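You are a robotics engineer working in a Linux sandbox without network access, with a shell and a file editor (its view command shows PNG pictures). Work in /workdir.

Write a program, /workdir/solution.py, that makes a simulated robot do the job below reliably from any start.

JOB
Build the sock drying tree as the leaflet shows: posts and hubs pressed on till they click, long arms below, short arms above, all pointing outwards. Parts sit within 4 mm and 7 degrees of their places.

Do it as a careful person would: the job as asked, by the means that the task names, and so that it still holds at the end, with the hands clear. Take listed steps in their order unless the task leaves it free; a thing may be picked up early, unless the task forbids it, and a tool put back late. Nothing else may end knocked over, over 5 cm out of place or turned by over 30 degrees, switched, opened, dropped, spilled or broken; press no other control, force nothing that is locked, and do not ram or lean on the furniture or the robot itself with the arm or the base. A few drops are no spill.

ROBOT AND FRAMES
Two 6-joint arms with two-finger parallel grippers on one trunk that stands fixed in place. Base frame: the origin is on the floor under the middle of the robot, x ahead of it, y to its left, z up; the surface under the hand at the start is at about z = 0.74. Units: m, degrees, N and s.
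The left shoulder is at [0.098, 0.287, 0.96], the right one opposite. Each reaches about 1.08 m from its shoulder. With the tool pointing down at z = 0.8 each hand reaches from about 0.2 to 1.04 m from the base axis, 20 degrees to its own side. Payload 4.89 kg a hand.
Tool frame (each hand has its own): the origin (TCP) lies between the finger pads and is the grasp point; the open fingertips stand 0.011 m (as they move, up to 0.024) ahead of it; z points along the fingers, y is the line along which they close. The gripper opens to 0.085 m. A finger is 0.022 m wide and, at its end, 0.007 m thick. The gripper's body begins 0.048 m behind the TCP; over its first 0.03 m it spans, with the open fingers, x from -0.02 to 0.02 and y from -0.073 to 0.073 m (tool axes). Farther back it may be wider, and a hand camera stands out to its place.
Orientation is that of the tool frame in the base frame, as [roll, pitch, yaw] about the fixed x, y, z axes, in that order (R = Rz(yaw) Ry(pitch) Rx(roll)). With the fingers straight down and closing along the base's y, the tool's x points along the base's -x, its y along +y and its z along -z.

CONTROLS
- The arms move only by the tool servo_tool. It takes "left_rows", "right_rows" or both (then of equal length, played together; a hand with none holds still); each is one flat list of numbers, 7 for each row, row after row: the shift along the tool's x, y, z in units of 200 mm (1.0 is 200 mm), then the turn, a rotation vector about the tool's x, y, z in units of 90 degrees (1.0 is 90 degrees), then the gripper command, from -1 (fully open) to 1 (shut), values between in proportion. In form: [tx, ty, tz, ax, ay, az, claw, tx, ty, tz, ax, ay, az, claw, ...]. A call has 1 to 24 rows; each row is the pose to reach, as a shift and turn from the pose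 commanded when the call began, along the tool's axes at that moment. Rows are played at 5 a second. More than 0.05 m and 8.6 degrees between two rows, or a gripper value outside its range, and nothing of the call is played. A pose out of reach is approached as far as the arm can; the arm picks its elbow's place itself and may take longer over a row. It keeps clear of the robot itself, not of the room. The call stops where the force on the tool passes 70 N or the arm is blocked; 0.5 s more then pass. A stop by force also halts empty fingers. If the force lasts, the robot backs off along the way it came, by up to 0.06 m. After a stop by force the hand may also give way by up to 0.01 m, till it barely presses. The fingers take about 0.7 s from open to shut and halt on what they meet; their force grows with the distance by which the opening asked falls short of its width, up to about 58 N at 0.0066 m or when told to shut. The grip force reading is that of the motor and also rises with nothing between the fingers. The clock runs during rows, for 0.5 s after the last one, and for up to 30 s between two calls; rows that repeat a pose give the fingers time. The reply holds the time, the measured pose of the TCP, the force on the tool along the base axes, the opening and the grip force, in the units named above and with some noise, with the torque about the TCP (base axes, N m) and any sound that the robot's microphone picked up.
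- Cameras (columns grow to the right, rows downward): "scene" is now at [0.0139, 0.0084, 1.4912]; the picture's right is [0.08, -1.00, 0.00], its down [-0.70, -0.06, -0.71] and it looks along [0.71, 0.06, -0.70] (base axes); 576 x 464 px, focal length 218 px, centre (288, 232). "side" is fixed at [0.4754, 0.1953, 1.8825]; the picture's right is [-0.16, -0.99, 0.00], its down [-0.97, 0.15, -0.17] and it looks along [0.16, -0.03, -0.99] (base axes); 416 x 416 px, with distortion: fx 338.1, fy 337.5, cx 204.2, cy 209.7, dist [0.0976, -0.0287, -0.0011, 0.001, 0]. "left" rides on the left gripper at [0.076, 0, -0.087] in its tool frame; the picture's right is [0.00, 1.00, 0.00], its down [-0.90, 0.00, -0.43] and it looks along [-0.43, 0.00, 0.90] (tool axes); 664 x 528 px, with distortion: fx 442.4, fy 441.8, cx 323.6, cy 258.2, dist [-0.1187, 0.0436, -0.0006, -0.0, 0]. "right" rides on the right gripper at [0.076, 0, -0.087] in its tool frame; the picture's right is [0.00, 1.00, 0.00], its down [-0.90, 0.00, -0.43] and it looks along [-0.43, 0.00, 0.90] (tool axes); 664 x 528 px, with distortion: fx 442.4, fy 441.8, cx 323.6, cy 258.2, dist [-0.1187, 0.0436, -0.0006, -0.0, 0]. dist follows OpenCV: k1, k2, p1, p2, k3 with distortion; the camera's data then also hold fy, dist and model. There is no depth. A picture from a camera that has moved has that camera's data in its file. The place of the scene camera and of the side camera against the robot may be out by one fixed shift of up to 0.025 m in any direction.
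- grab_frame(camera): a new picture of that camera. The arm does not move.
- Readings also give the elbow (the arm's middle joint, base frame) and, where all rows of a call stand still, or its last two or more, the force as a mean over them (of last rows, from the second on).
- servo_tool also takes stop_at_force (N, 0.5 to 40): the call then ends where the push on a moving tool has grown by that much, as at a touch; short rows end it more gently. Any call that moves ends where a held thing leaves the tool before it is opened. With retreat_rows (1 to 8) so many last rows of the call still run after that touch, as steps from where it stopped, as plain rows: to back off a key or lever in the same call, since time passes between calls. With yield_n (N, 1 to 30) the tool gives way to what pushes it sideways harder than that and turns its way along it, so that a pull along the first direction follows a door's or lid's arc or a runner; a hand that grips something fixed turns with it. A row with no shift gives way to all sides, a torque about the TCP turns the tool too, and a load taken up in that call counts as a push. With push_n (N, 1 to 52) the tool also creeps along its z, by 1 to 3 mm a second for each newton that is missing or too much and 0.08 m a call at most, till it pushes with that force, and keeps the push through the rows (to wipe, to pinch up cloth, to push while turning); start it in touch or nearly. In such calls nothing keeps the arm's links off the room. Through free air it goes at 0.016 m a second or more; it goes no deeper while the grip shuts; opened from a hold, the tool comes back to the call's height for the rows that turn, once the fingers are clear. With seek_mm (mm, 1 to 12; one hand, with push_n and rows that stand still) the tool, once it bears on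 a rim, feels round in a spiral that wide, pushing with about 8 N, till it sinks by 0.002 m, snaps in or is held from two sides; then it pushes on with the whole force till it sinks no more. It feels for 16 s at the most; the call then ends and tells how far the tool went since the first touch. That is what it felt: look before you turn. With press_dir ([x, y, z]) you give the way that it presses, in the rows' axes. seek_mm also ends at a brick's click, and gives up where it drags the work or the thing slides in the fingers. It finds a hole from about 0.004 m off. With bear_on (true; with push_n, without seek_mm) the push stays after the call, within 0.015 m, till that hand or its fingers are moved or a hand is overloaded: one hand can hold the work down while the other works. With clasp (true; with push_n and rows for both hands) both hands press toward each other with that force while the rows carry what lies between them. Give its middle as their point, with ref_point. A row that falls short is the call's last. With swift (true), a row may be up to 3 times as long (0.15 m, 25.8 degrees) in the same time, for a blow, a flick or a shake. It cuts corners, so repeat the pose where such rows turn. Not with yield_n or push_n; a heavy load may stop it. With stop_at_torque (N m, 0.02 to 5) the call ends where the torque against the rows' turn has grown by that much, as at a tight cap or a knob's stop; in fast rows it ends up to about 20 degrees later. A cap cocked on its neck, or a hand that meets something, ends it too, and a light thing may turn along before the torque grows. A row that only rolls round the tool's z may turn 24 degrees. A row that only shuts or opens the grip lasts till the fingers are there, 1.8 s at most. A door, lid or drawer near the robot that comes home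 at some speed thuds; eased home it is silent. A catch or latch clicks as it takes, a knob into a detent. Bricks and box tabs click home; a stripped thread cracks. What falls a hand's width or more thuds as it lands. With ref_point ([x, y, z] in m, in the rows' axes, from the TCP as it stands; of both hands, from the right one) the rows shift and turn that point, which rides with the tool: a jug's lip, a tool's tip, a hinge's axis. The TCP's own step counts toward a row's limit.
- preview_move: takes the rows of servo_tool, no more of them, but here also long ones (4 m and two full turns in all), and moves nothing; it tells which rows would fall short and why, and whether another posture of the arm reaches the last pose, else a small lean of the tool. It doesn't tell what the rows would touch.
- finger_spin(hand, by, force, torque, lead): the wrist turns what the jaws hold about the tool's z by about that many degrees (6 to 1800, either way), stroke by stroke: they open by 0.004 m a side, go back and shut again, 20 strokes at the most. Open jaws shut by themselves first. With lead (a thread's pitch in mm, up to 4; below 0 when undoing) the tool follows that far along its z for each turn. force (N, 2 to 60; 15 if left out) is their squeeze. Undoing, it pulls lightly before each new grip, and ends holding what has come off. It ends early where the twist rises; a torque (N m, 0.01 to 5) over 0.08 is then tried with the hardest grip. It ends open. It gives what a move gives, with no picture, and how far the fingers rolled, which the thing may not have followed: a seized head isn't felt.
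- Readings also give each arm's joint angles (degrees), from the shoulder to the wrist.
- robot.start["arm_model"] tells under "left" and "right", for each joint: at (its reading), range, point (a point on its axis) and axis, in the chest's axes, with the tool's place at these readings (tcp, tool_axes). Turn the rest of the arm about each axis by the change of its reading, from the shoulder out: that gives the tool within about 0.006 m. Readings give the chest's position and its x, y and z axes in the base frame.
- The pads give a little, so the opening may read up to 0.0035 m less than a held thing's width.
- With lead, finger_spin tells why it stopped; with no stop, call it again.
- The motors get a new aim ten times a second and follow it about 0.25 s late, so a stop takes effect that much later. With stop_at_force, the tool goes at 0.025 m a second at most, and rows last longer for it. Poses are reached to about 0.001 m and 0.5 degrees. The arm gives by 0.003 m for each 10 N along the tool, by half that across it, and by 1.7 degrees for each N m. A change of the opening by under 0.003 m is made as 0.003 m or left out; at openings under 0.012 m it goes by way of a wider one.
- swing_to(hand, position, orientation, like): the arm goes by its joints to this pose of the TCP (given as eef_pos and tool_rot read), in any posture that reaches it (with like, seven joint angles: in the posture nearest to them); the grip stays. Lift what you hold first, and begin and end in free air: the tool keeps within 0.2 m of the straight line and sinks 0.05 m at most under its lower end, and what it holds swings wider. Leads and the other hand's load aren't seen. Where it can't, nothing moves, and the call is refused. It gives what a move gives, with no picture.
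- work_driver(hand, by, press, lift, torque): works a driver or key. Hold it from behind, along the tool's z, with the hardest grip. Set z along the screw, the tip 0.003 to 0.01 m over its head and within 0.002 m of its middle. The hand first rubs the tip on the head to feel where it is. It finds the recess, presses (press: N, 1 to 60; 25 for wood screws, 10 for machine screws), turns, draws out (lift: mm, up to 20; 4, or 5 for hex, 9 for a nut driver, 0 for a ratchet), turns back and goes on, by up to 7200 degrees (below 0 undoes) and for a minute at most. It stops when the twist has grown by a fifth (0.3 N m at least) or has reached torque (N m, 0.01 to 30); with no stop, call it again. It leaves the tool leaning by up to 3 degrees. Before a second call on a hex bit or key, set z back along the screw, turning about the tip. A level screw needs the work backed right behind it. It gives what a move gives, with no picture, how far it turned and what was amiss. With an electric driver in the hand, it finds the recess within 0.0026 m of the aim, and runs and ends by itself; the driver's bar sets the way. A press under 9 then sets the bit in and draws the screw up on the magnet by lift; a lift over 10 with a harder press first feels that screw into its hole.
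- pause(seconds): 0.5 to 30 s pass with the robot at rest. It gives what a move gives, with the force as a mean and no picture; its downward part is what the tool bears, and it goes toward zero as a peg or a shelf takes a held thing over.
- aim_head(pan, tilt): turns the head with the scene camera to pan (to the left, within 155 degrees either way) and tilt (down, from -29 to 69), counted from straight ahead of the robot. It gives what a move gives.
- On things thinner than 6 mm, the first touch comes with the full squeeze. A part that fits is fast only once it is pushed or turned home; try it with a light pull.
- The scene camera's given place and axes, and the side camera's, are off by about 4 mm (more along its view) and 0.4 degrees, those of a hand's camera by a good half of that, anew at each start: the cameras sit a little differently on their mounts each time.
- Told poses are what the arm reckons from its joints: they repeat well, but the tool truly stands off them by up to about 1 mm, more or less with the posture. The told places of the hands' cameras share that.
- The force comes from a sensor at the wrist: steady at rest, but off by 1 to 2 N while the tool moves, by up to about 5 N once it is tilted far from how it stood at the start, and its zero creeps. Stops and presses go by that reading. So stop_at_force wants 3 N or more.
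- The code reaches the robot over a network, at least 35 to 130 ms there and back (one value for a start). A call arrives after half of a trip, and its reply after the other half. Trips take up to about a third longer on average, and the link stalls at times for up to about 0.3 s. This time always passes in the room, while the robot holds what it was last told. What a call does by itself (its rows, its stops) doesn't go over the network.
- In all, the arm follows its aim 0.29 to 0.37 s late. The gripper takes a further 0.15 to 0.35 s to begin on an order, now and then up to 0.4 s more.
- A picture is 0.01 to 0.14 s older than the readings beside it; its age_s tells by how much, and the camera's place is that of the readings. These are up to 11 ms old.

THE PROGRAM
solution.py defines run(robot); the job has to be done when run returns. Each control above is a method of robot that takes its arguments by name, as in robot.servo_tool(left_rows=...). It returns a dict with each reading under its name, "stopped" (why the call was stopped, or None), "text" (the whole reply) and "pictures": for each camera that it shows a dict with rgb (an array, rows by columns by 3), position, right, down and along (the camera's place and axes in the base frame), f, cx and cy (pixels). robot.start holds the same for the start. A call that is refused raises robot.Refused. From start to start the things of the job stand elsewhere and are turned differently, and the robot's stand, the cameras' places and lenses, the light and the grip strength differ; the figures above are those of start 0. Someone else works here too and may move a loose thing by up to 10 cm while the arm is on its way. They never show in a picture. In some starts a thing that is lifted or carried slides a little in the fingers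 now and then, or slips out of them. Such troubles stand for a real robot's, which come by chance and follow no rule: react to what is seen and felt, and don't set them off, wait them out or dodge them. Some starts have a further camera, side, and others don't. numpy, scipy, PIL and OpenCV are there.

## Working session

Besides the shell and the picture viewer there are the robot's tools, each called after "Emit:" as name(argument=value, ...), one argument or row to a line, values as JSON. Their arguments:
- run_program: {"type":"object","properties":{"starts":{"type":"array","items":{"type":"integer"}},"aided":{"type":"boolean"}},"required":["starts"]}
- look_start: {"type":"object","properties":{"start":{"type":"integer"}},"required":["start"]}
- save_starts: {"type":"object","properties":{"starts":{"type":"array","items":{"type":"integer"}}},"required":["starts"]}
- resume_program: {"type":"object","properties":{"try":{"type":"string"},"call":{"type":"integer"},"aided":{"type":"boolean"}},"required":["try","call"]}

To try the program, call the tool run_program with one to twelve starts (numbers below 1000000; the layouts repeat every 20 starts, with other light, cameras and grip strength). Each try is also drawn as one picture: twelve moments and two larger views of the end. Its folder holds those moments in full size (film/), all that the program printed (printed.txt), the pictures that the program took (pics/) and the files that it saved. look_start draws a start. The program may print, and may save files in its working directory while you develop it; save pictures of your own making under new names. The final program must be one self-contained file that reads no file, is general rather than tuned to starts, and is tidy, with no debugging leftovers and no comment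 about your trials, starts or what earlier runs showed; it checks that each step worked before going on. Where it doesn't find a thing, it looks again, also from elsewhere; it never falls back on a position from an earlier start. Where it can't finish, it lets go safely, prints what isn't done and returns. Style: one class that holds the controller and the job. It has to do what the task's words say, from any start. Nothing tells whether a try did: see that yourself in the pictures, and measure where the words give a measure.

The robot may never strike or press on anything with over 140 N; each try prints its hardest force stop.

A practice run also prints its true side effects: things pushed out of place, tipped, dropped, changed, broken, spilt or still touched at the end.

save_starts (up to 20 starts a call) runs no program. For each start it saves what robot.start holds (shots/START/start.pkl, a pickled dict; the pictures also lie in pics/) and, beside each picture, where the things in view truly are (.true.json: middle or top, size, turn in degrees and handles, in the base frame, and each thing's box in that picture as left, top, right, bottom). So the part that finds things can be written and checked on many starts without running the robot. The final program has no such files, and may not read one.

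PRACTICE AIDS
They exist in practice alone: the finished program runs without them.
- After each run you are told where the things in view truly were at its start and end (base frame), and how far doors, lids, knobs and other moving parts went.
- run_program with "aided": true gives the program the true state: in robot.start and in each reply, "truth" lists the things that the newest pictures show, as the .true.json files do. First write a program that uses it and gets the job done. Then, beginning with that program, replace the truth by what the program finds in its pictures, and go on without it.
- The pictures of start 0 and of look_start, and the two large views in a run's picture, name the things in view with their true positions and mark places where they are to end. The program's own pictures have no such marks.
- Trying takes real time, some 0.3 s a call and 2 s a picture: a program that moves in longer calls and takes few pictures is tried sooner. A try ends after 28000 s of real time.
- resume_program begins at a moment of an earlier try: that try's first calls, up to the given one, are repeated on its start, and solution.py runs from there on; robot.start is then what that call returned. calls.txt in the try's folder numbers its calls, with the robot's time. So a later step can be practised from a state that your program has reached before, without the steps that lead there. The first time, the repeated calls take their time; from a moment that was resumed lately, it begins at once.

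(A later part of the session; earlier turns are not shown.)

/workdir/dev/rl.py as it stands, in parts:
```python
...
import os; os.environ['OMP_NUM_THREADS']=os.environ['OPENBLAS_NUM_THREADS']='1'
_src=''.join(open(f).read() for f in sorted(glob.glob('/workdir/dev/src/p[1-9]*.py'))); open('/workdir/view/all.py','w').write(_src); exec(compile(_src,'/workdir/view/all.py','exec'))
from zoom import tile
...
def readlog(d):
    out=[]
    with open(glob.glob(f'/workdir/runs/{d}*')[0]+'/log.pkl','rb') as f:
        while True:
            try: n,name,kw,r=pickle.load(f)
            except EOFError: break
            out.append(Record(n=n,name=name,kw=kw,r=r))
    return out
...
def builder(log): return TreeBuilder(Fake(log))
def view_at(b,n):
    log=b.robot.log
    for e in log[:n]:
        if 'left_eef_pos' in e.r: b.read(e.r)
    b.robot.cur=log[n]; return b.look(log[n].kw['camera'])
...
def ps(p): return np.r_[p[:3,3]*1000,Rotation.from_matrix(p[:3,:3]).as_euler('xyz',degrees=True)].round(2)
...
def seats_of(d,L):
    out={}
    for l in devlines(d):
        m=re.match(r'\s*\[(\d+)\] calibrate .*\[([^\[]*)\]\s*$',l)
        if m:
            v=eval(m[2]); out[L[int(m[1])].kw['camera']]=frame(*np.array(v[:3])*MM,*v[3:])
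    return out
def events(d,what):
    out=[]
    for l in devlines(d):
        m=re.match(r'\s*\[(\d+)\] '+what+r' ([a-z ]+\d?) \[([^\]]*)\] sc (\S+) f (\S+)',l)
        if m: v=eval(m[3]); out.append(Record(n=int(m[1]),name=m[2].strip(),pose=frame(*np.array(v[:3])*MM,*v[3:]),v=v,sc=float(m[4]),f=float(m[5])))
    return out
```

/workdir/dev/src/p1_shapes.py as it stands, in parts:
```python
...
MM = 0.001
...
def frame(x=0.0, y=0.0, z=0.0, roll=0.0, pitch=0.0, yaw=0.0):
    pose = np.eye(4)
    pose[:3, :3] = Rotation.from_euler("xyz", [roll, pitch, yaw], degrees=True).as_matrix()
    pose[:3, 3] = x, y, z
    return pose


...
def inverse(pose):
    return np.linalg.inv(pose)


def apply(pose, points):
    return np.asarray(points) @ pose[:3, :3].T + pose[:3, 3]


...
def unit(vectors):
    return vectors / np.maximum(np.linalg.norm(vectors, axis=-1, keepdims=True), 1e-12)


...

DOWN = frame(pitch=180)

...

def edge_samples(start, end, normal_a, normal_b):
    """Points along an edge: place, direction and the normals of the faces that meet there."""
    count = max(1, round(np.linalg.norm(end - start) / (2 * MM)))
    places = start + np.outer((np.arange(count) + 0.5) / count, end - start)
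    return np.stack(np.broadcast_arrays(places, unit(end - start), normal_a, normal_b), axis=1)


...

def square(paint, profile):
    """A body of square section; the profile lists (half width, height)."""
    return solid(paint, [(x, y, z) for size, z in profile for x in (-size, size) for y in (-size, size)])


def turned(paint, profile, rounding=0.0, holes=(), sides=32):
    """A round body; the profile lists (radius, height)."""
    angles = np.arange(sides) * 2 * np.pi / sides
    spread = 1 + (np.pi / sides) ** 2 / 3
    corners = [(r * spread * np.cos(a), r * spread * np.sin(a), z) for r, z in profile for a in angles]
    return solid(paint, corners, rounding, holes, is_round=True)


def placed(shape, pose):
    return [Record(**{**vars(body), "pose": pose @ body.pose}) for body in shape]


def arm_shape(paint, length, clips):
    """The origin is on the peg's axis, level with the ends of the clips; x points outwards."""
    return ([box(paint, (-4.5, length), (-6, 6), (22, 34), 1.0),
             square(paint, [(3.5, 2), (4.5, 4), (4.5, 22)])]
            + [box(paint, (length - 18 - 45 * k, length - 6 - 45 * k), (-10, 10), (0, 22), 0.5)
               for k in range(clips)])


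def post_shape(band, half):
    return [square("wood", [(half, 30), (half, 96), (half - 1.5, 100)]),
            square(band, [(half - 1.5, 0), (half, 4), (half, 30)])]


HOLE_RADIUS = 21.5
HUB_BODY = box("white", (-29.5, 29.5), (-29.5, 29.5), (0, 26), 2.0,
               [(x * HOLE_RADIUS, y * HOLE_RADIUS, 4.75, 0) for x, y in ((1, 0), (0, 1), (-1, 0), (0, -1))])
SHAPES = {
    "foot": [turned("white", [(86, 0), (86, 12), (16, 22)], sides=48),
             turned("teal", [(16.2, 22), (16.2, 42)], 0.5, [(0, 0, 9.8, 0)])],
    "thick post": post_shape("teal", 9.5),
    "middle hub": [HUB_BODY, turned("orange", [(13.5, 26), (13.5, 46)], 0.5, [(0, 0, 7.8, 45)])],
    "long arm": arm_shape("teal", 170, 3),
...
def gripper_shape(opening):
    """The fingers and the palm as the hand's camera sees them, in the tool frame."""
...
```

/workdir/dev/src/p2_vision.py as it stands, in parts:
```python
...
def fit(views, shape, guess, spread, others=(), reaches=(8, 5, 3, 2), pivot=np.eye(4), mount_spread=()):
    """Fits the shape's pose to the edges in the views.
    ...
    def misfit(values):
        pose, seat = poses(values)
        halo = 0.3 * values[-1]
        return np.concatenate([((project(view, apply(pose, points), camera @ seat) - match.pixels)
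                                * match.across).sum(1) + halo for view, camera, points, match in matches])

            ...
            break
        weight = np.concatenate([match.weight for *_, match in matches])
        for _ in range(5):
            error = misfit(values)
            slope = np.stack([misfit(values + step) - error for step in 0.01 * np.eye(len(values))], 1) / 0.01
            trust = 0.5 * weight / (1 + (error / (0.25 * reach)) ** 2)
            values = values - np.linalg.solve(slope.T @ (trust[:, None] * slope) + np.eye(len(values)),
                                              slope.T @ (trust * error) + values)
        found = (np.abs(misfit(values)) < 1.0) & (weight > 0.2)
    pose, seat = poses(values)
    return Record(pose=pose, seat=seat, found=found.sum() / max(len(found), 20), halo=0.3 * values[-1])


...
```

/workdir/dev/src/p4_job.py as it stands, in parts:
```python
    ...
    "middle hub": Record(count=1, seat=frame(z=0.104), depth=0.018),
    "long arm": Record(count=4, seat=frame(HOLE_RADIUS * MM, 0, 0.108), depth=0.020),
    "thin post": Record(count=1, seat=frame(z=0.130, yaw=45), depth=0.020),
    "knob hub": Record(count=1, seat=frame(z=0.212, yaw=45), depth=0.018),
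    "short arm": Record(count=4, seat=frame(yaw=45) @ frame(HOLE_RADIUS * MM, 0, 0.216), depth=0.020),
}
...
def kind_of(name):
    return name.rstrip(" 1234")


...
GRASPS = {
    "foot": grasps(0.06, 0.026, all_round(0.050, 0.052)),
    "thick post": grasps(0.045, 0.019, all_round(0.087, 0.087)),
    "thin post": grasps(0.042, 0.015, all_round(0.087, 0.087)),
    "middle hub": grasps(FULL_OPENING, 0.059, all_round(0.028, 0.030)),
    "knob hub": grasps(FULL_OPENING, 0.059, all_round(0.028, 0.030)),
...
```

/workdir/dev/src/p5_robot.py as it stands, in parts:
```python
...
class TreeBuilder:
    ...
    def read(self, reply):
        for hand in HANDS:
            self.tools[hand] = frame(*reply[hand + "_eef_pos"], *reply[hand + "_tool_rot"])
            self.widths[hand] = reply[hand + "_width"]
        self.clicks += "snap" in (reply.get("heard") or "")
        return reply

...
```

```bash
cd /workdir; cat > dev/ed.py <<'E'
P={i:'/workdir/dev/src/'+n for i,n in enumerate(('p1_shapes.py','p2_vision.py','p3_space.py','p4_job.py','p5_robot.py','p6_plan.py','p7_steps.py','p8_job.py'),1)}
def sub(i,a,b):
    s=open(P[i]).read(); assert s.count(a)==1,(i,s.count(a),a); open(P[i],'w').write(s.replace(a,b))
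def between(i,a,b,new):
    s=open(P[i]).read(); x=s.index(a); y=s.index(b,x) if b else len(s); open(P[i],'w').write(s[:x]+new+s[y:])
E
cd dev; python - <<'E'
from ed import *
between(1,"def edge_samples(","def square(",'''def edge_samples(start, end, normal_a, normal_b, spacing=2 * MM):
    """Points along an edge: place, direction and the normals of the faces that meet there."""
    count = max(1, round(np.linalg.norm(end - start) / spacing))
    places = start + np.outer((np.arange(count) + 0.5) / count, end - start)
    return np.stack(np.broadcast_arrays(places, unit(end - start), normal_a, normal_b), axis=1)


def solid(paint, corners, rounding=0.0, rims=(), is_round=False):
    """A convex body with rounded edges; rims are lines on its top that have shade to their left."""
    corners = np.array(corners, float) * MM
    middle, half = (corners.max(0) + corners.min(0)) / 2, np.ptp(corners, axis=0) / 2
    core = middle + (corners - middle) * (1 - rounding * MM / half)
    hull = ConvexHull(core)
    normals = hull.equations[:, :3]
    edges = [edge_samples(*core[np.delete(hull.simplices[i], k)], normals[i], normals[j])
             for i, neighbours in enumerate(hull.neighbors) for k, j in enumerate(neighbours)
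             if j > i and normals[i] @ normals[j] < 0.99999]
    lines = [np.column_stack([np.array(rim) * MM, [corners[:, 2].max()] * 2]) for rim in rims]
    rims = [edge_samples(start, end, UP, np.cross(UP, unit(end - start)), MM) for start, end in lines]
    planes = np.unique(hull.equations.round(7), axis=0) - [0, 0, 0, rounding * MM]
    return Record(paint=paint, pose=np.eye(4), corners=corners, middle=middle, half=half,
                  is_round=is_round, rounding=rounding * MM, planes=planes,
                  edges=np.concatenate(edges), rims=np.concatenate([np.zeros((0, 4, 3)), *rims]))


def hole(half, x=0.0, y=0.0, yaw=0.0):
    """The rims of a square hole."""
    return [apply(frame(x, y, yaw=yaw + side), [[half, 1 - half, 0], [half, half - 1, 0]])[:, :2]
            for side in range(0, 360, 90)]


def box(paint, xs, ys, zs, rounding=0.0, rims=()):
    return solid(paint, list(product(xs, ys, zs)), rounding, rims)


''')
sub(1,"def turned(paint, profile, rounding=0.0, holes=(), sides=32):","def turned(paint, profile, rounding=0.0, rims=(), sides=32):")
sub(1,"return solid(paint, corners, rounding, holes, is_round=True)","return solid(paint, corners, rounding, rims, is_round=True)")
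between(1,"def arm_shape(","def post_shape(",'''def arm_shape(paint, length, clips):
    """Bar, peg and slotted clips.  The origin is at the peg's tip and x points outwards."""
    return ([box(paint, (-4.5, length), (-6, 6), (21, 34), 1.0, [((-3.8, -4.5), (-3.8, 4.5))]),
             square(paint, [(3.5, 0), (4.5, 2), (4.5, 21)])]
            + [box(paint, (x - 6, x + 6), (-10, 10), (0, 21), 0.2, [((x - 2, 9.6), (x - 2, -9.6)), ((x + 2, -9.6), (x + 2, 9.6))])
               for x in length - 12 - 45 * np.arange(clips)])


''')
sub(1,"[(x * HOLE_RADIUS, y * HOLE_RADIUS, 4.75, 0) for x, y in ((1, 0), (0, 1), (-1, 0), (0, -1))])","[rim for x, y in ((1, 0), (0, 1), (-1, 0), (0, -1)) for rim in hole(4.75, x * HOLE_RADIUS, y * HOLE_RADIUS)])")
sub(1,"[(0, 0, 9.8, 0)]","hole(9.8)")
sub(1,"[(0, 0, 7.8, 45)]","hole(7.8, yaw=45)")
sub(1,"DOWN = frame(pitch=180)","UP = np.array([0.0, 0.0, 1.0])\nDOWN = frame(pitch=180)")
sub(4,"frame(HOLE_RADIUS * MM, 0, 0.108), depth=0.020","frame(HOLE_RADIUS * MM, 0, 0.109), depth=0.021")
sub(4,"frame(HOLE_RADIUS * MM, 0, 0.216), depth=0.020","frame(HOLE_RADIUS * MM, 0, 0.217), depth=0.021")
sub(2,'''        found = (np.abs(misfit(values)) < 1.0) & (weight > 0.2)
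''','''        found = (np.abs(misfit(values)) < 1.0) & (weight > 0.2)
        global SOFT; SOFT = (np.exp(-0.5 * (misfit(values) / 0.6) ** 2) * weight).sum()
''')
E
cat > t15.py <<'E'
from rl import *
import rl
for d in sys.argv[1:]:
    L=readlog(d); b=builder(L); b.seats=seats_of(d,L)
    for e in events(d,'load'):
        if 'arm' not in e.name: continue
        v=view_at(b,e.n); h=L[e.n].kw['camera']; tool=b.tools[h]; kind=kind_of(e.name); shape=SHAPES[kind]
        if abs(tool[2,2])<.99 or e.n<70: continue
        g0=inverse(GRASPS[kind].tools[0]); others=placed(gripper_shape(b.widths[h]+0.001),tool); v.usable=v.framed
        out=[]; t=time.time()
        for p in (0,2,4,6,9):
            g=frame(z=.007)@frame(pitch=p)@frame(z=-.007)@g0
            r=fit([v],shape,tool@g,(2,.5,2,.3,3,.3),others,reaches=(6,4,3,2,2),pivot=inverse(g))
            q=ps(frame(z=-.007)@inverse(tool)@r.pose@inverse(g0)@frame(z=.007)); out.append((round(rl.SOFT),round(r.found,2),q[0].round(1),q[2].round(1),q[4].round(1)))
        k=int(np.argmax([o[0] for o in out]))
        print(d[-1],e.n,e.name[0],h[0],'best',*out[k],'| first',*out[0],'|',*[f'{o[0]}:{o[4]}' for o in out[1:]])
E
python t15.py 013_start2 013_start7 013_start1
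```

```text
2 103 l l best 84 0.76 -1.4 1.9 0.3 | first 81 0.79 -0.9 0.4 -0.5 | 84:0.3 75:1.5 84:0.4 55:5.0
2 105 l l best 77 0.77 -1.3 1.0 -0.7 | first 77 0.77 -1.3 1.0 -0.7 | 76:0.2 65:1.6 65:1.8 57:4.8
2 122 l l best 90 0.76 -1.3 1.3 2.5 | first 68 0.63 -1.2 0.9 1.1 | 89:2.4 90:2.5 75:5.2 74:5.5
2 124 l l best 87 0.72 -1.7 1.6 2.6 | first 65 0.63 -1.2 1.5 0.7 | 85:1.9 87:2.6 65:5.2 59:6.8
7 101 l l best 81 0.81 -1.0 1.0 -0.7 | first 81 0.81 -1.0 1.0 -0.7 | 80:0.1 70:1.9 70:2.0 68:3.1
7 103 l l best 78 0.78 -1.0 1.9 0.5 | first 76 0.84 -0.4 1.3 -1.2 | 77:0.4 78:0.5 69:1.7 65:3.1
7 119 l l best 34 0.31 0.0 0.1 9.8 | first 25 0.3 -1.2 -2.2 0.2 | 25:3.8 26:5.3 33:9.6 34:9.8
7 141 l r best 82 0.81 -0.5 0.4 -0.5 | first 82 0.81 -0.5 0.4 -0.5 | 74:2.1 74:2.2 65:3.6 63:4.0
7 143 l r best 76 0.76 -0.4 0.7 -0.7 | first 76 0.76 -0.4 0.7 -0.7 | 67:2.1 67:2.1 66:2.3 54:4.1
7 172 l l best 69 0.73 -1.6 2.0 0.8 | first 68 0.73 -1.1 1.5 -0.9 | 69:0.8 64:2.6 61:2.8 57:3.2
7 174 l l best 64 0.76 -1.1 1.7 -1.0 | first 64 0.76 -1.1 1.7 -1.0 | 60:0.4 55:2.1 53:2.5 53:2.7
7 235 s r best 85 0.8 -0.3 -0.4 -0.4 | first 85 0.8 -0.3 -0.4 -0.4 | 77:0.6 67:2.0 63:2.6 60:4.6
7 237 s r best 77 0.77 -0.5 -0.0 -0.6 | first 77 0.77 -0.5 -0.0 -0.6 | 62:1.5 59:2.1 58:3.2 54:5.2
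7 258 s l best 72 0.67 -1.2 1.5 2.4 | first 64 0.56 -1.5 1.0 1.1 | 72:2.4 72:3.8 64:5.1 53:6.6
7 260 s l best 75 0.77 -1.5 2.3 3.7 | first 68 0.63 -1.8 1.1 1.2 | 69:2.5 75:3.7 64:4.9 67:6.1
7 262 s l best 76 0.75 -1.8 2.5 3.7 | first 67 0.62 -1.5 0.9 1.1 | 72:2.3 76:3.7 63:5.0 70:6.3
1 114 l l best 90 0.87 0.3 1.0 -0.6 | first 90 0.87 0.3 1.0 -0.6 | 89:0.3 79:1.7 71:2.7 65:4.4
1 116 l l best 95 0.87 -0.2 1.9 -1.0 | first 95 0.87 -0.2 1.9 -1.0 | 89:0.2 71:2.9 68:3.1 62:3.7
1 132 l l best 84 0.83 -0.8 0.8 -0.5 | first 84 0.83 -0.8 0.8 -0.5 | 81:0.7 75:2.0 74:1.9 66:2.5
1 134 l l best 86 0.87 -1.2 1.4 -0.7 | first 86 0.87 -1.2 1.4 -0.7 | 80:0.6 71:1.7 70:2.1 64:3.0
1 151 l l best 85 0.79 -1.1 1.0 1.2 | first 77 0.74 -0.6 0.6 -0.5 | 85:1.2 74:2.7 69:4.1 68:4.3
1 153 l l best 77 0.8 -0.2 1.7 0.4 | first 73 0.8 -0.0 0.6 -0.7 | 77:0.4 66:1.6 66:4.0 65:4.1
1 170 l l best 84 0.82 -1.0 1.0 -1.1 | first 84 0.82 -1.0 1.0 -1.1 | 73:1.5 79:2.4 79:2.4 78:2.4
1 172 l l best 82 0.89 -1.3 1.6 -1.3 | first 82 0.89 -1.3 1.6 -1.3 | 63:1.4 62:1.4 74:2.4 66:3.1
1 236 s r best 55 0.56 -0.4 1.0 -1.1 | first 55 0.56 -0.4 1.0 -1.1 | 55:2.4 54:2.6 53:2.9 44:4.5
1 238 s r best 62 0.66 -1.1 1.1 -0.8 | first 62 0.66 -1.1 1.1 -0.8 | 57:1.1 52:3.2 51:3.5 41:5.1
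1 270 s l best 85 0.83 -0.1 1.5 -1.0 | first 85 0.83 -0.1 1.5 -1.0 | 78:1.0 73:2.4 74:3.7 73:4.7
1 272 s l best 80 0.74 -0.2 1.4 -0.9 | first 80 0.74 -0.2 1.4 -0.9 | 70:0.4 65:2.3 72:3.1 67:4.9
1 293 s r best 60 0.63 -0.4 1.9 0.7 | first 57 0.58 -0.2 1.3 -0.8 | 60:0.7 59:3.1 59:3.2 48:5.8
1 295 s r best 57 0.64 -0.5 1.6 -0.8 | first 57 0.64 -0.5 1.6 -0.8 | 56:0.5 53:3.4 48:4.0 48:4.2
```

```bash
cd /workdir && ls dev dev/src && wc -l dev/src/* && cat dev/build.sh && cat dev/src/p1_shapes.py
```

```text
dev:
base.py
build.sh
c1.py
common.py
draw.py
e1.py
e2.py
e3.py
e4.py
e5.py
ed.py
k1.py
lay.py
layouts.txt
m1.py
m2.py
m3.py
m4.py
meas.py
rl.py
src
sum.sh
t1.py
t10.py
t11.py
t12.py
t13.py
t14.py
t15.py
t2.py
t3.py
t4.py
t5.py
t6.py
t7.py
t8.py
t9.py
vt.py
wrap.py
x_dev.py
x_prec.py
x_survey.py
zoom.py

dev/src:
p1_shapes.py
p2_vision.py
p3_space.py
p4_job.py
p5_robot.py
p6_plan.py
p7_steps.py
  188 dev/src/p1_shapes.py
  331 dev/src/p2_vision.py
  136 dev/src/p3_space.py
  102 dev/src/p4_job.py
  317 dev/src/p5_robot.py
  126 dev/src/p6_plan.py
  175 dev/src/p7_steps.py
 1375 total
#!/bin/bash
# build.sh [extra dev files]
cd /workdir; cat dev/src/p[1-9]*.py "$@" > solution.py; python -m py_compile solution.py
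"""Builds the sock drying tree of the leaflet with a two-armed robot.

Order of work: foot, thick post, middle hub, four long arms, thin post, knob hub, four short arms.
Every part has a shape made of convex solids.  The hand cameras find the parts by fitting these
shapes to their pictures, and the same shapes keep the hands' routes clear.  Poses are 4 x 4
matrices in the base frame, lengths are metres and angles degrees unless a name says otherwise.
"""
from functools import lru_cache
from itertools import product
from types import SimpleNamespace as Record

import cv2
import numpy as np
from scipy import ndimage
from scipy.optimize import linear_sum_assignment
from scipy.spatial import ConvexHull
from scipy.spatial.distance import cdist
from scipy.spatial.transform import Rotation

MM = 0.001
TABLE = 0.74
HANDS = ("left", "right")
FULL_OPENING = 0.085


# ---------------------------------------------------------------------------------------------
# Poses
# ---------------------------------------------------------------------------------------------

def frame(x=0.0, y=0.0, z=0.0, roll=0.0, pitch=0.0, yaw=0.0):
    pose = np.eye(4)
    pose[:3, :3] = Rotation.from_euler("xyz", [roll, pitch, yaw], degrees=True).as_matrix()
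    pose[:3, 3] = x, y, z
    return pose


def twist(values):
    """The pose given by a shift and a rotation vector in radians."""
    pose = np.eye(4)
    pose[:3, :3] = cv2.Rodrigues(np.array(values[3:], float))[0]
    pose[:3, 3] = values[:3]
    return pose


def untwist(pose):
    return np.append(pose[:3, 3], Rotation.from_matrix(pose[:3, :3]).as_rotvec())


def inverse(pose):
    return np.linalg.inv(pose)


def apply(pose, points):
    return np.asarray(points) @ pose[:3, :3].T + pose[:3, 3]


def shifted(pose, x=0.0, y=0.0, z=0.0):
    """The pose moved along the base axes."""
    result = pose.copy()
    result[:3, 3] += x, y, z
    return result


def unit(vectors):
    return vectors / np.maximum(np.linalg.norm(vectors, axis=-1, keepdims=True), 1e-12)


def yaw_of(pose):
    return np.degrees(np.arctan2(pose[1, 0], pose[0, 0]))


def distance(a, b):
    return np.linalg.norm(a[:3, 3] - b[:3, 3])


def angle(a, b):
    cosine = (np.trace(a[:3, :3].T @ b[:3, :3]) - 1) / 2
    return np.degrees(np.arccos(np.clip(cosine, -1, 1)))


UP = np.array([0.0, 0.0, 1.0])
DOWN = frame(pitch=180)


# ---------------------------------------------------------------------------------------------
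# Shapes (drawn in millimetres)
# ---------------------------------------------------------------------------------------------

def edge_samples(start, end, normal_a, normal_b, spacing=2 * MM):
    """Points along an edge: place, direction and the normals of the faces that meet there."""
    count = max(1, round(np.linalg.norm(end - start) / spacing))
    places = start + np.outer((np.arange(count) + 0.5) / count, end - start)
    return np.stack(np.broadcast_arrays(places, unit(end - start), normal_a, normal_b), axis=1)


def solid(paint, corners, rounding=0.0, rims=(), is_round=False):
    """A convex body with rounded edges; rims are lines on its top that have shade to their left."""
    corners = np.array(corners, float) * MM
    middle, half = (corners.max(0) + corners.min(0)) / 2, np.ptp(corners, axis=0) / 2
    core = middle + (corners - middle) * (1 - rounding * MM / half)
    hull = ConvexHull(core)
    normals = hull.equations[:, :3]
    edges = [edge_samples(*core[np.delete(hull.simplices[i], k)], normals[i], normals[j])
             for i, neighbours in enumerate(hull.neighbors) for k, j in enumerate(neighbours)
             if j > i and normals[i] @ normals[j] < 0.99999]
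    lines = [np.column_stack([np.array(rim) * MM, [corners[:, 2].max()] * 2]) for rim in rims]
    rims = [edge_samples(start, end, UP, np.cross(UP, unit(end - start)), MM) for start, end in lines]
    planes = np.unique(hull.equations.round(7), axis=0) - [0, 0, 0, rounding * MM]
    return Record(paint=paint, pose=np.eye(4), corners=corners, middle=middle, half=half,
                  is_round=is_round, rounding=rounding * MM, planes=planes,
                  edges=np.concatenate(edges), rims=np.concatenate([np.zeros((0, 4, 3)), *rims]))


def hole(half, x=0.0, y=0.0, yaw=0.0):
    """The rims of a square hole."""
    return [apply(frame(x, y, yaw=yaw + side), [[half, 1 - half, 0], [half, half - 1, 0]])[:, :2]
            for side in range(0, 360, 90)]


def box(paint, xs, ys, zs, rounding=0.0, rims=()):
    return solid(paint, list(product(xs, ys, zs)), rounding, rims)


def square(paint, profile):
    """A body of square section; the profile lists (half width, height)."""
    return solid(paint, [(x, y, z) for size, z in profile for x in (-size, size) for y in (-size, size)])


def turned(paint, profile, rounding=0.0, rims=(), sides=32):
    """A round body; the profile lists (radius, height)."""
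    angles = np.arange(sides) * 2 * np.pi / sides
    spread = 1 + (np.pi / sides) ** 2 / 3
    corners = [(r * spread * np.cos(a), r * spread * np.sin(a), z) for r, z in profile for a in angles]
    return solid(paint, corners, rounding, rims, is_round=True)


def placed(shape, pose):
    return [Record(**{**vars(body), "pose": pose @ body.pose}) for body in shape]


def arm_shape(paint, length, clips):
    """Bar, peg and slotted clips.  The origin is at the peg's tip and x points outwards."""
    return ([box(paint, (-4.5, length), (-6, 6), (21, 34), 1.0, [((-3.8, -4.5), (-3.8, 4.5))]),
             square(paint, [(3.5, 0), (4.5, 2), (4.5, 21)])]
            + [box(paint, (x - 6, x + 6), (-10, 10), (0, 21), 0.2, [((x - 2, 9.6), (x - 2, -9.6)), ((x + 2, -9.6), (x + 2, 9.6))])
               for x in length - 12 - 45 * np.arange(clips)])


def post_shape(band, half):
    return [square("wood", [(half, 30), (half, 96), (half - 1.5, 100)]),
            square(band, [(half - 1.5, 0), (half, 4), (half, 30)])]


HOLE_RADIUS = 21.5
HUB_BODY = box("white", (-29.5, 29.5), (-29.5, 29.5), (0, 26), 2.0,
               [rim for x, y in ((1, 0), (0, 1), (-1, 0), (0, -1)) for rim in hole(4.75, x * HOLE_RADIUS, y * HOLE_RADIUS)])
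SHAPES = {
    "foot": [turned("white", [(86, 0), (86, 12), (16, 22)], sides=48),
             turned("teal", [(16.2, 22), (16.2, 42)], 0.5, hole(9.8))],
    "thick post": post_shape("teal", 9.5),
    "middle hub": [HUB_BODY, turned("orange", [(13.5, 26), (13.5, 46)], 0.5, hole(7.8, yaw=45))],
    "long arm": arm_shape("teal", 170, 3),
    "thin post": post_shape("orange", 7.5),
    "knob hub": [HUB_BODY, turned("black", [(9, 32), (12.2, 42), (12.2, 49), (11, 51.3), (9, 52)]),
                 turned("black", [(12, 26), (9, 32)])],
    "short arm": arm_shape("orange", 120, 2),
    "holder": [box("wood", (-60, 60), (-25, 25), (0, 24), 1.5)],
}
IN_HOLDER = {"thick post": frame(-32 * MM), "thin post": frame(32 * MM)}


def gripper_shape(opening):
    """The fingers and the palm as the hand's camera sees them, in the tool frame."""
    gap, tip = opening / 2 / MM, fingertip(opening) / MM
    links = [(7, [(gap + 5, tip - 7), (gap + 13, tip - 7), (gap + 24, tip - 46), (gap + 5, tip - 46)]),
             (15, [(gap + 20, tip - 48), (gap + 33, tip - 45), (74, -68), (70, -85), (45, -85)]),
             (19, [(gap + 1, tip - 44), (gap + 12, tip - 40), (gap + 24, tip - 46), (30, -85), (6, -85)])]
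    shape = [box("black", (-14, 14), (-42, 42), (-90, -48))]
    for side in (-1, 1):
        shape.append(box("black", (-11.5, 11.5), (side * gap, side * (gap + 8)), (tip - 39, tip - 1)))
        shape += [solid("black", [(x, side * y, z) for x in (-half, half) for y, z in outline]) for half, outline in links]
    return shape


def fingertip(opening):
    """How far the fingertips stand ahead of the TCP; they swing on links 57 mm long."""
    return np.sqrt(0.057 ** 2 - (opening / 2 - 0.006) ** 2) - 0.033
```

```bash
cd /workdir && cat dev/src/p2_vision.py
```

```text
# ---------------------------------------------------------------------------------------------
# Pictures
# ---------------------------------------------------------------------------------------------

PAINTS = ("teal", "orange", "wood", "white", "black")


def ramp(values, low, high):
    return np.clip((values - low) / (high - low), 0, 1)


def paint_maps(rgb, table):
    """How much each pixel looks like each paint, judged against the colour of the table top."""
    logs = np.log(np.maximum(cv2.GaussianBlur(rgb, (0, 0), 1.0), 0) + 4)
    relative = logs - np.log(table + 4).astype(np.float32)
    red, blue = relative[..., 0] - relative[..., 1], relative[..., 2] - relative[..., 1]
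    light, warm = relative.mean(axis=2), red - blue
    maps = {"teal": ramp(-red, 0.15, 0.45), "orange": ramp(warm, 0.75, 0.95)}
    maps["wood"] = ramp(warm, 0.25, 0.45) - maps["orange"]
    neutral = (1 - ramp(warm, 0.25, 0.45)) * ramp(red + blue / 2 + 0.2 * np.maximum(light, 0), 0.05, 0.12)
    maps["white"] = neutral * ramp(light, -0.55, -0.3)
    maps["black"] = neutral - maps["white"]
    maps["table"] = np.clip(1 - sum(maps.values()), 0, 1) * ramp(light, -1.0, -0.6)
    return maps


@lru_cache(maxsize=4)
def lens_maps(width, height, fx, fy, cx, cy, distortion, border):
    real = np.array([[fx, 0, cx], [0, fy, cy], [0, 0, 1]])
    ideal = np.array([[fx, 0, cx + border], [0, fx, cy + border], [0, 0, 1]])
    size = (width + 2 * border, height + 2 * border)
    columns, rows = cv2.initUndistortRectifyMap(real, np.array(distortion), None, ideal, size, cv2.CV_32FC1)
    return columns, rows, (columns > 1) & (columns < width - 2) & (rows > 1) & (rows < height - 2)


def told_pose(picture):
    """The camera's pose as the robot gives it."""
    pose = frame(*picture["position"])
    pose[:3, :3] = Rotation.from_matrix(np.array([picture[k] for k in ("right", "down", "along")]).T).as_matrix()
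    return pose


def pinhole_view(picture, pose, border=24):
    """The picture freed of distortion."""
    height, width = picture["rgb"].shape[:2]
    columns, rows, framed = lens_maps(width, height, picture["f"], picture.get("fy", picture["f"]), picture["cx"],
                                      picture["cy"], tuple(picture.get("dist", np.zeros(5))), border)
    rgb = cv2.remap(picture["rgb"], columns, rows, cv2.INTER_CUBIC, borderMode=cv2.BORDER_REPLICATE)
    return Record(rgb=rgb.astype(np.float32), framed=framed, usable=framed, pose=pose, f=picture["f"],
                  centre=np.array([picture["cx"], picture["cy"]]) + border)


def without(view, shape):
    """The view with the pixels that the shape covers left out."""
    return Record(**{**vars(view), "usable": view.usable & (render(view, shape) == 0)})


def table_colour(view):
    """The median of the pixels that have the table's pale green, or None if there are few."""
    pixels = cv2.blur(view.rgb, (5, 5))[view.usable][::7]
    logs = np.log(np.maximum(pixels, 0) + 4)
    greenness = logs[:, 1] - (logs[:, 0] + logs[:, 2]) / 2
    chosen = (greenness > 0.07) & (greenness < 0.25) & (pixels[:, 1] > 60) & (np.abs(logs[:, 0] - logs[:, 2]) < 0.3)
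    return np.median(pixels[chosen], axis=0) if chosen.mean() > 0.1 else None


def project(view, points, pose=None):
    pose = view.pose if pose is None else pose
    local = (np.asarray(points) - pose[:3, 3]) @ pose[:3, :3]
    return view.centre + view.f * local[..., :2] / np.maximum(local[..., 2:], 0.005)


def on_level(view, pixels, height):
    """Where the pixels' rays meet the level plane at that height."""
    pixels = np.asarray(pixels, float)
    rays = np.concatenate([(pixels - view.centre) / view.f, np.ones_like(pixels[..., :1])], -1) @ view.pose[:3, :3].T
    return view.pose[:3, 3] + rays * (height - view.pose[2, 3]) / np.minimum(rays[..., 2:], -0.01)


def sample(image, pixels):
    if not pixels.size:
        return np.zeros(pixels.shape[:2])
    return cv2.remap(np.asarray(image, np.float32), np.ascontiguousarray(pixels, np.float32), None, cv2.INTER_LINEAR)


def fill(image, pixels, value):
    outline = np.clip(pixels * 16, -2e5, 2e5).round().astype(np.int32)
    cv2.fillConvexPoly(image, cv2.convexHull(outline), value, shift=4)


def render(view, shape, others=()):
    """A picture that holds the number of each paint, from one on; the others' numbers are negative."""
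    image = np.zeros(view.usable.shape, np.int16)
    bodies = [(body, 1) for body in shape] + [(body, -1) for body in others]
    eye, along = view.pose[:3, 3], view.pose[:3, 2]
    for body, sign in sorted(bodies, key=lambda item: -np.linalg.norm(apply(item[0].pose, item[0].middle) - eye)):
        corners = apply(body.pose, body.corners)
        if ((corners - eye) @ along).max() > 0.02:
            fill(image, project(view, corners), sign * (PAINTS.index(body.paint) + 1))
    return image


def grown(mask, size):
    return cv2.dilate(mask.astype(np.uint8), np.ones((size, size))) > 0


def crossing(body, eye, points):
    """Where the rays from the eye enter the body, as a share of the way to the points."""
    back = inverse(body.pose)
    start = apply(back, eye)
    outside = body.planes[:, :3] @ start + body.planes[:, 3]
    rate = (apply(back, points) - start) @ body.planes[:, :3].T
    share = -outside / np.where(np.abs(rate) < 1e-12, 1e-12, rate)
    enter = np.where(rate < 0, share, 0).max(axis=1)
    leave = np.where(rate >= 0, share, np.inf).min(axis=1)
    return np.where(enter < leave, enter, np.inf)


def ray_gap(eye, points, place):
    """How far the rays from the eye through the points pass from the place."""
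    return np.linalg.norm(np.cross(unit(points - eye), place - eye), axis=1)


def visible_edges(view, shape, others):
    """Points on the shape's outlines and hole rims that the camera can see.

    glance says how flatly the face beside each point is seen; such faces mirror their surroundings.
    """
    eye = view.pose[:3, 3]
    pieces = []
    for number, body in enumerate(shape):
        local_eye = apply(inverse(body.pose), eye)
        for is_rim, samples in enumerate((body.edges, body.rims)):
            place, along, normal_a, normal_b = samples.transpose(1, 0, 2)
            sight = unit(local_eye - place)
            facing_a, facing_b = (normal_a * sight).sum(1), (normal_b * sight).sum(1)
            outward = unit(np.cross(along, sight))
            outward *= np.sign((outward * (normal_b if is_rim else normal_a + normal_b)).sum(1))[:, None]
            shown = (facing_a > 0 if is_rim else facing_a * facing_b < 0) & (np.abs((sight * along).sum(1)) < 0.985)
            place = apply(body.pose, place + outward * body.rounding * (not is_rim))
            labels = np.tile([number, PAINTS.index(body.paint), is_rim], (len(place), 1))
            pieces.append(np.column_stack([place, outward @ body.pose[:3, :3].T, along @ body.pose[:3, :3].T,
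                                           1 - np.maximum(facing_a, facing_b), labels])[shown])
    rows = np.concatenate(pieces)
    rows = rows[sample(~grown(~view.usable, 5), project(view, rows[None, :, :3]))[0] > 0.99]
    place, outward, along, glance = rows[:, :3], rows[:, 3:6], rows[:, 6:9], rows[:, 9]
    owner, paint, is_rim = rows[:, 10:].astype(int).T
    shown = np.ones(len(rows), bool)
    for number, body in enumerate(shape + others if len(rows) else []):
        if ray_gap(eye, place, apply(body.pose, body.middle)).min() < np.linalg.norm(body.half) + MM:
            inner, outer = (crossing(body, eye, place + side * outward * 0.7 * MM) for side in (-1, 1))
            blends_in = (paint == PAINTS.index(body.paint)) & (is_rim == 0) & (outer < 1.3)
            shown &= (owner == number) | (np.minimum(inner, outer) > 0.99) & ~blends_in
    return Record(place=place[shown], outward=outward[shown], along=along[shown], glance=glance[shown],
                  paint=paint[shown], is_rim=is_rim[shown] == 1)


def match_edges(view, edges, reach):
    """Looks across each edge point, up to reach pixels each way, for the edge in the picture."""
    pixels = project(view, edges.place)
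    along = unit(project(view, edges.place + 0.1 * MM * edges.along) - pixels)
    across = along[:, ::-1] * [1, -1]
    across *= np.sign(((project(view, edges.place + 0.1 * MM * edges.outward) - pixels) * across).sum(1))[:, None]
    steps = np.arange(-2 * round(reach) - 2, 2 * round(reach) + 3) / 2

    def profile(image, offset):
        line = pixels[:, None] + (steps + offset)[None, :, None] * across[:, None]
        return sum(sample(image, line + k * along[:, None]) for k in (-1, 0, 1)) / 3

    change = profile(view.rgb, 0.75) - profile(view.rgb, -0.75)
    strength = np.linalg.norm(change, axis=2)
    weight = np.zeros_like(strength)
    for number in np.unique(edges.paint):
        inside, outside = (profile(view.paints[PAINTS[number]], offset) for offset in (-2, 2))
        contrast = 1 - outside * (0.4 if PAINTS[number] in ("white", "wood") else 0.9)
        contrast = np.where(edges.is_rim[:, None], np.where(change.sum(2) < 0, 1, 0.3), contrast)
        inside = np.maximum(inside, 0.05 + 0.45 * ramp(edges.glance, 0.4, 0.6)[:, None])
        weight = np.where((edges.paint == number)[:, None], inside * contrast, weight)
    peak = np.zeros(strength.shape, bool)
    peak[:, 1:-1] = (strength[:, 1:-1] >= strength[:, :-2]) & (strength[:, 1:-1] > strength[:, 2:])
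    score = peak * np.sqrt(np.maximum(strength - 5, 0)) * weight
    best = np.clip((score * np.exp(-0.5 * (steps / reach) ** 2)).argmax(axis=1), 1, len(steps) - 2)
    before, at, after = (strength[np.arange(len(best)), best + k] for k in (-1, 0, 1))
    offset = steps[best] + 0.25 * np.clip((before - after) / np.minimum(before - 2 * at + after, -1e-6), -1, 1)
    return Record(pixels=pixels + offset[:, None] * across, across=across, offset=offset,
                  weight=ramp(score[np.arange(len(best)), best], 0.5, 4.0))


def fit(views, shape, guess, spread, others=(), reaches=(8, 5, 3, 2), pivot=np.eye(4), mount_spread=()):
    """Fits the shape's pose to the edges in the views.

    spread says how far the guess may be off: in mm along and degrees about the axes of the pivot,
    a frame in the shape.  With mount_spread the camera's seat on the hand is fitted as well.
    Gives the pose, that seat, and the share of the expected edges that were found in place.
    """
    scale = np.array([*spread, *mount_spread]) * np.tile([MM] * 3 + [np.pi / 180] * 3, 1 + bool(mount_spread))
    values, base, back = np.zeros(len(scale) + 1), guess @ pivot, inverse(pivot)
    cameras, found = [view.pose for view in views], np.zeros(0)

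    def poses(values):
        moves = values[:-1] * scale
        return base @ twist(moves[:6]) @ back, twist(moves[6:]) if mount_spread else np.eye(4)

    def misfit(values):
        pose, seat = poses(values)
        halo = 0.3 * values[-1]
        return np.concatenate([((project(view, apply(pose, points), camera @ seat) - match.pixels)
                                * match.across).sum(1) + halo for view, camera, points, match in matches])

    for reach in reaches:
        pose, seat = poses(values)
        matches = []
        for view, camera in zip(views, cameras):
            view = Record(**{**vars(view), "pose": camera @ seat})
            edges = visible_edges(view, placed(shape, pose), list(others))
            if len(edges.place):
                matches.append((view, camera, apply(inverse(pose), edges.place), match_edges(view, edges, reach)))
        if not matches:
            break
        weight = np.concatenate([match.weight for *_, match in matches])
        for _ in range(5):
            error = misfit(values)
            slope = np.stack([misfit(values + step) - error for step in 0.01 * np.eye(len(values))], 1) / 0.01
            trust = 0.5 * weight / (1 + (error / (0.25 * reach)) ** 2)
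            values = values - np.linalg.solve(slope.T @ (trust[:, None] * slope) + np.eye(len(values)),
                                              slope.T @ (trust * error) + values)
        found = (np.abs(misfit(values)) < 1.0) & (weight > 0.2)
        global SOFT; SOFT = (np.exp(-0.5 * (misfit(values) / 0.6) ** 2) * weight).sum()
    pose, seat = poses(values)
    return Record(pose=pose, seat=seat, found=found.sum() / max(len(found), 20), halo=0.3 * values[-1])


def agreement(view, shape, others=()):
    """Gives how well the picture's paints fill the shape and end at it, and how much of it is in sight."""
    whole, labels = render(view, shape) > 0, render(view, shape, others)
    inside = (labels > 0) & view.usable
    if inside.sum() < 30:
        return 0.0, 0.0
    around = grown(inside, 11) & ~grown(whole, 3) & view.usable
    scores, weights = [], []
    for number in np.unique(labels[inside]):
        paint, area, rim = view.paints[PAINTS[number - 1]], inside & (labels == number), around & (labels != -number)
        scores.append(paint[area].mean() - 0.4 * paint[rim].sum() / max(rim.sum(), 30))
        weights.append(np.sqrt(area.sum()))
    corners = project(view, np.concatenate([apply(body.pose, body.corners) for body in shape]))
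    score = np.exp(np.average(np.log(np.maximum(scores, 0.02)), weights=weights))
    return score, sample(view.framed, corners[None]).mean() * inside.sum() / whole.sum()


def best_matches(view, free_paints, shape, postures, seed, size):
    """Slides pictures of the shape in each posture over the seed pixel; gives the poses that match best.

    size is the shape's width in pixels; the work is done at a scale that makes it about 60.
    """
    scale = min(1.0, 60 / size)
    small = Record(pose=view.pose, f=view.f * scale, centre=(view.centre - seed) * scale + 80, usable=np.ones((160, 160)))
    warp = np.column_stack([scale * np.eye(2), 80 - scale * seed])
    known = cv2.warpAffine(view.usable.astype(np.float32), warp, (160, 160))
    paints = {number: cv2.warpAffine(cv2.GaussianBlur(free_paints[paint], (0, 0), 0.4 / scale), warp, (160, 160))
              for number, paint in enumerate(PAINTS, 1) if any(body.paint == paint for body in shape)}
    level = TABLE + 0.02
    matches = []
    for posture in postures:
        pose = frame(*on_level(view, seed, level)[:2], TABLE) @ posture
        labels = render(small, placed(shape, pose))
        left, top, width, height = cv2.boundingRect(grown(labels, 5).astype(np.uint8))
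        labels = labels[top:top + height, left:left + width]
        rim = grown(labels, 5) & (labels == 0)
        score, total = 0, 1e-9
        for number in set(paints) & set(np.unique(labels)):
            area = labels == number
            kernel = (area / area.sum() - 0.7 * rim / max(rim.sum(), 1)).astype(np.float32)
            score += np.sqrt(area.sum()) * cv2.matchTemplate(paints[number] + 0.4 * (1 - known), kernel, cv2.TM_CCORR)
            total += np.sqrt(area.sum())
        if np.ndim(score):
            rows, columns = np.nonzero(grown(labels, 3))
            rows, columns = np.clip(80 - rows, 0, score.shape[0] - 1), np.clip(80 - columns, 0, score.shape[1] - 1)
            best = score[rows, columns].argmax()
            shift = np.array([columns[best] - left, rows[best] - top]) / scale
            move = on_level(view, seed + shift, level) - on_level(view, seed, level)
            matches.append((score[rows[best], columns[best]] / total, shifted(pose, *move)))
    matches.sort(key=lambda match: -match[0])
    chosen = []
    for score, pose in matches:
        if score > max(0.25, matches[0][0] - 0.15) and all(angle(pose, other) > 25 for other in chosen):
            chosen.append(pose)
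    return chosen[:5]


def examine(views, shape, guess, spread, others=(), **options):
    """Fits the shape and rates the result in the last view."""
    result = fit(views, shape, guess, spread, others, **options)
    result.score, result.in_sight = agreement(views[-1], placed(shape, result.pose), others)
    result.is_good = result.score > 0.5 and result.found > 0.45 and result.in_sight > 0.25
    result.merit = result.score + result.found
    return result


def detect(view, shape, postures, others, area):
    """All the places in the view, and in that area of the map, where the shape rests in one of the postures."""
    others, results = list(others), []
    width = np.linalg.norm(np.ptp(np.concatenate([apply(body.pose, body.corners) for body in shape]), axis=0))
    places = on_level(view, np.indices(view.usable.shape[::-1]).T, TABLE + 0.02)
    sizes = width * view.f / np.linalg.norm(places - view.pose[:3, 3], axis=2)

    def unexplained():
        labels = render(view, others)
        return {paint: view.paints[paint] * (view.usable & ~grown(labels == number, 5))
                for number, paint in enumerate(PAINTS, 1)}

    paints = unexplained()
    blobs = cv2.GaussianBlur(paints[shape[0].paint], (0, 0), 0.003 * sizes.max() / width)
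    _, labels, boxes, _ = cv2.connectedComponentsWithStats((blobs > 0.5).astype(np.uint8))
    extent = boxes[:, 2:4].max(axis=1)[labels] / sizes
    untried = (blobs > 0.5) & (extent > 0.3) & (extent < 2.5) & map_value(area, places)
    for _ in range(12):
        if not untried.any():
            break
        seed = np.array(cv2.minMaxLoc(cv2.blur(blobs, (15, 15)) * untried)[3])
        size = sizes[seed[1], seed[0]]
        fits = [examine([view], shape, guess, (8, 8, 0.3, 0.2, 0.2, 8), others, reaches=(size / 16, 5, 3, 2))
                for guess in best_matches(view, paints, shape, postures, seed, size)]
        best = max(fits, key=lambda result: result.merit, default=None)
        if best and best.is_good:
            results.append(best)
            others += placed(shape, best.pose)
            paints = unexplained()
            untried &= ~grown(render(view, placed(shape, best.pose)), 11)
        untried &= cv2.circle(np.ones(untried.shape, np.uint8), seed.tolist(), round(size / 2.5), 0, -1) > 0
    return results
```

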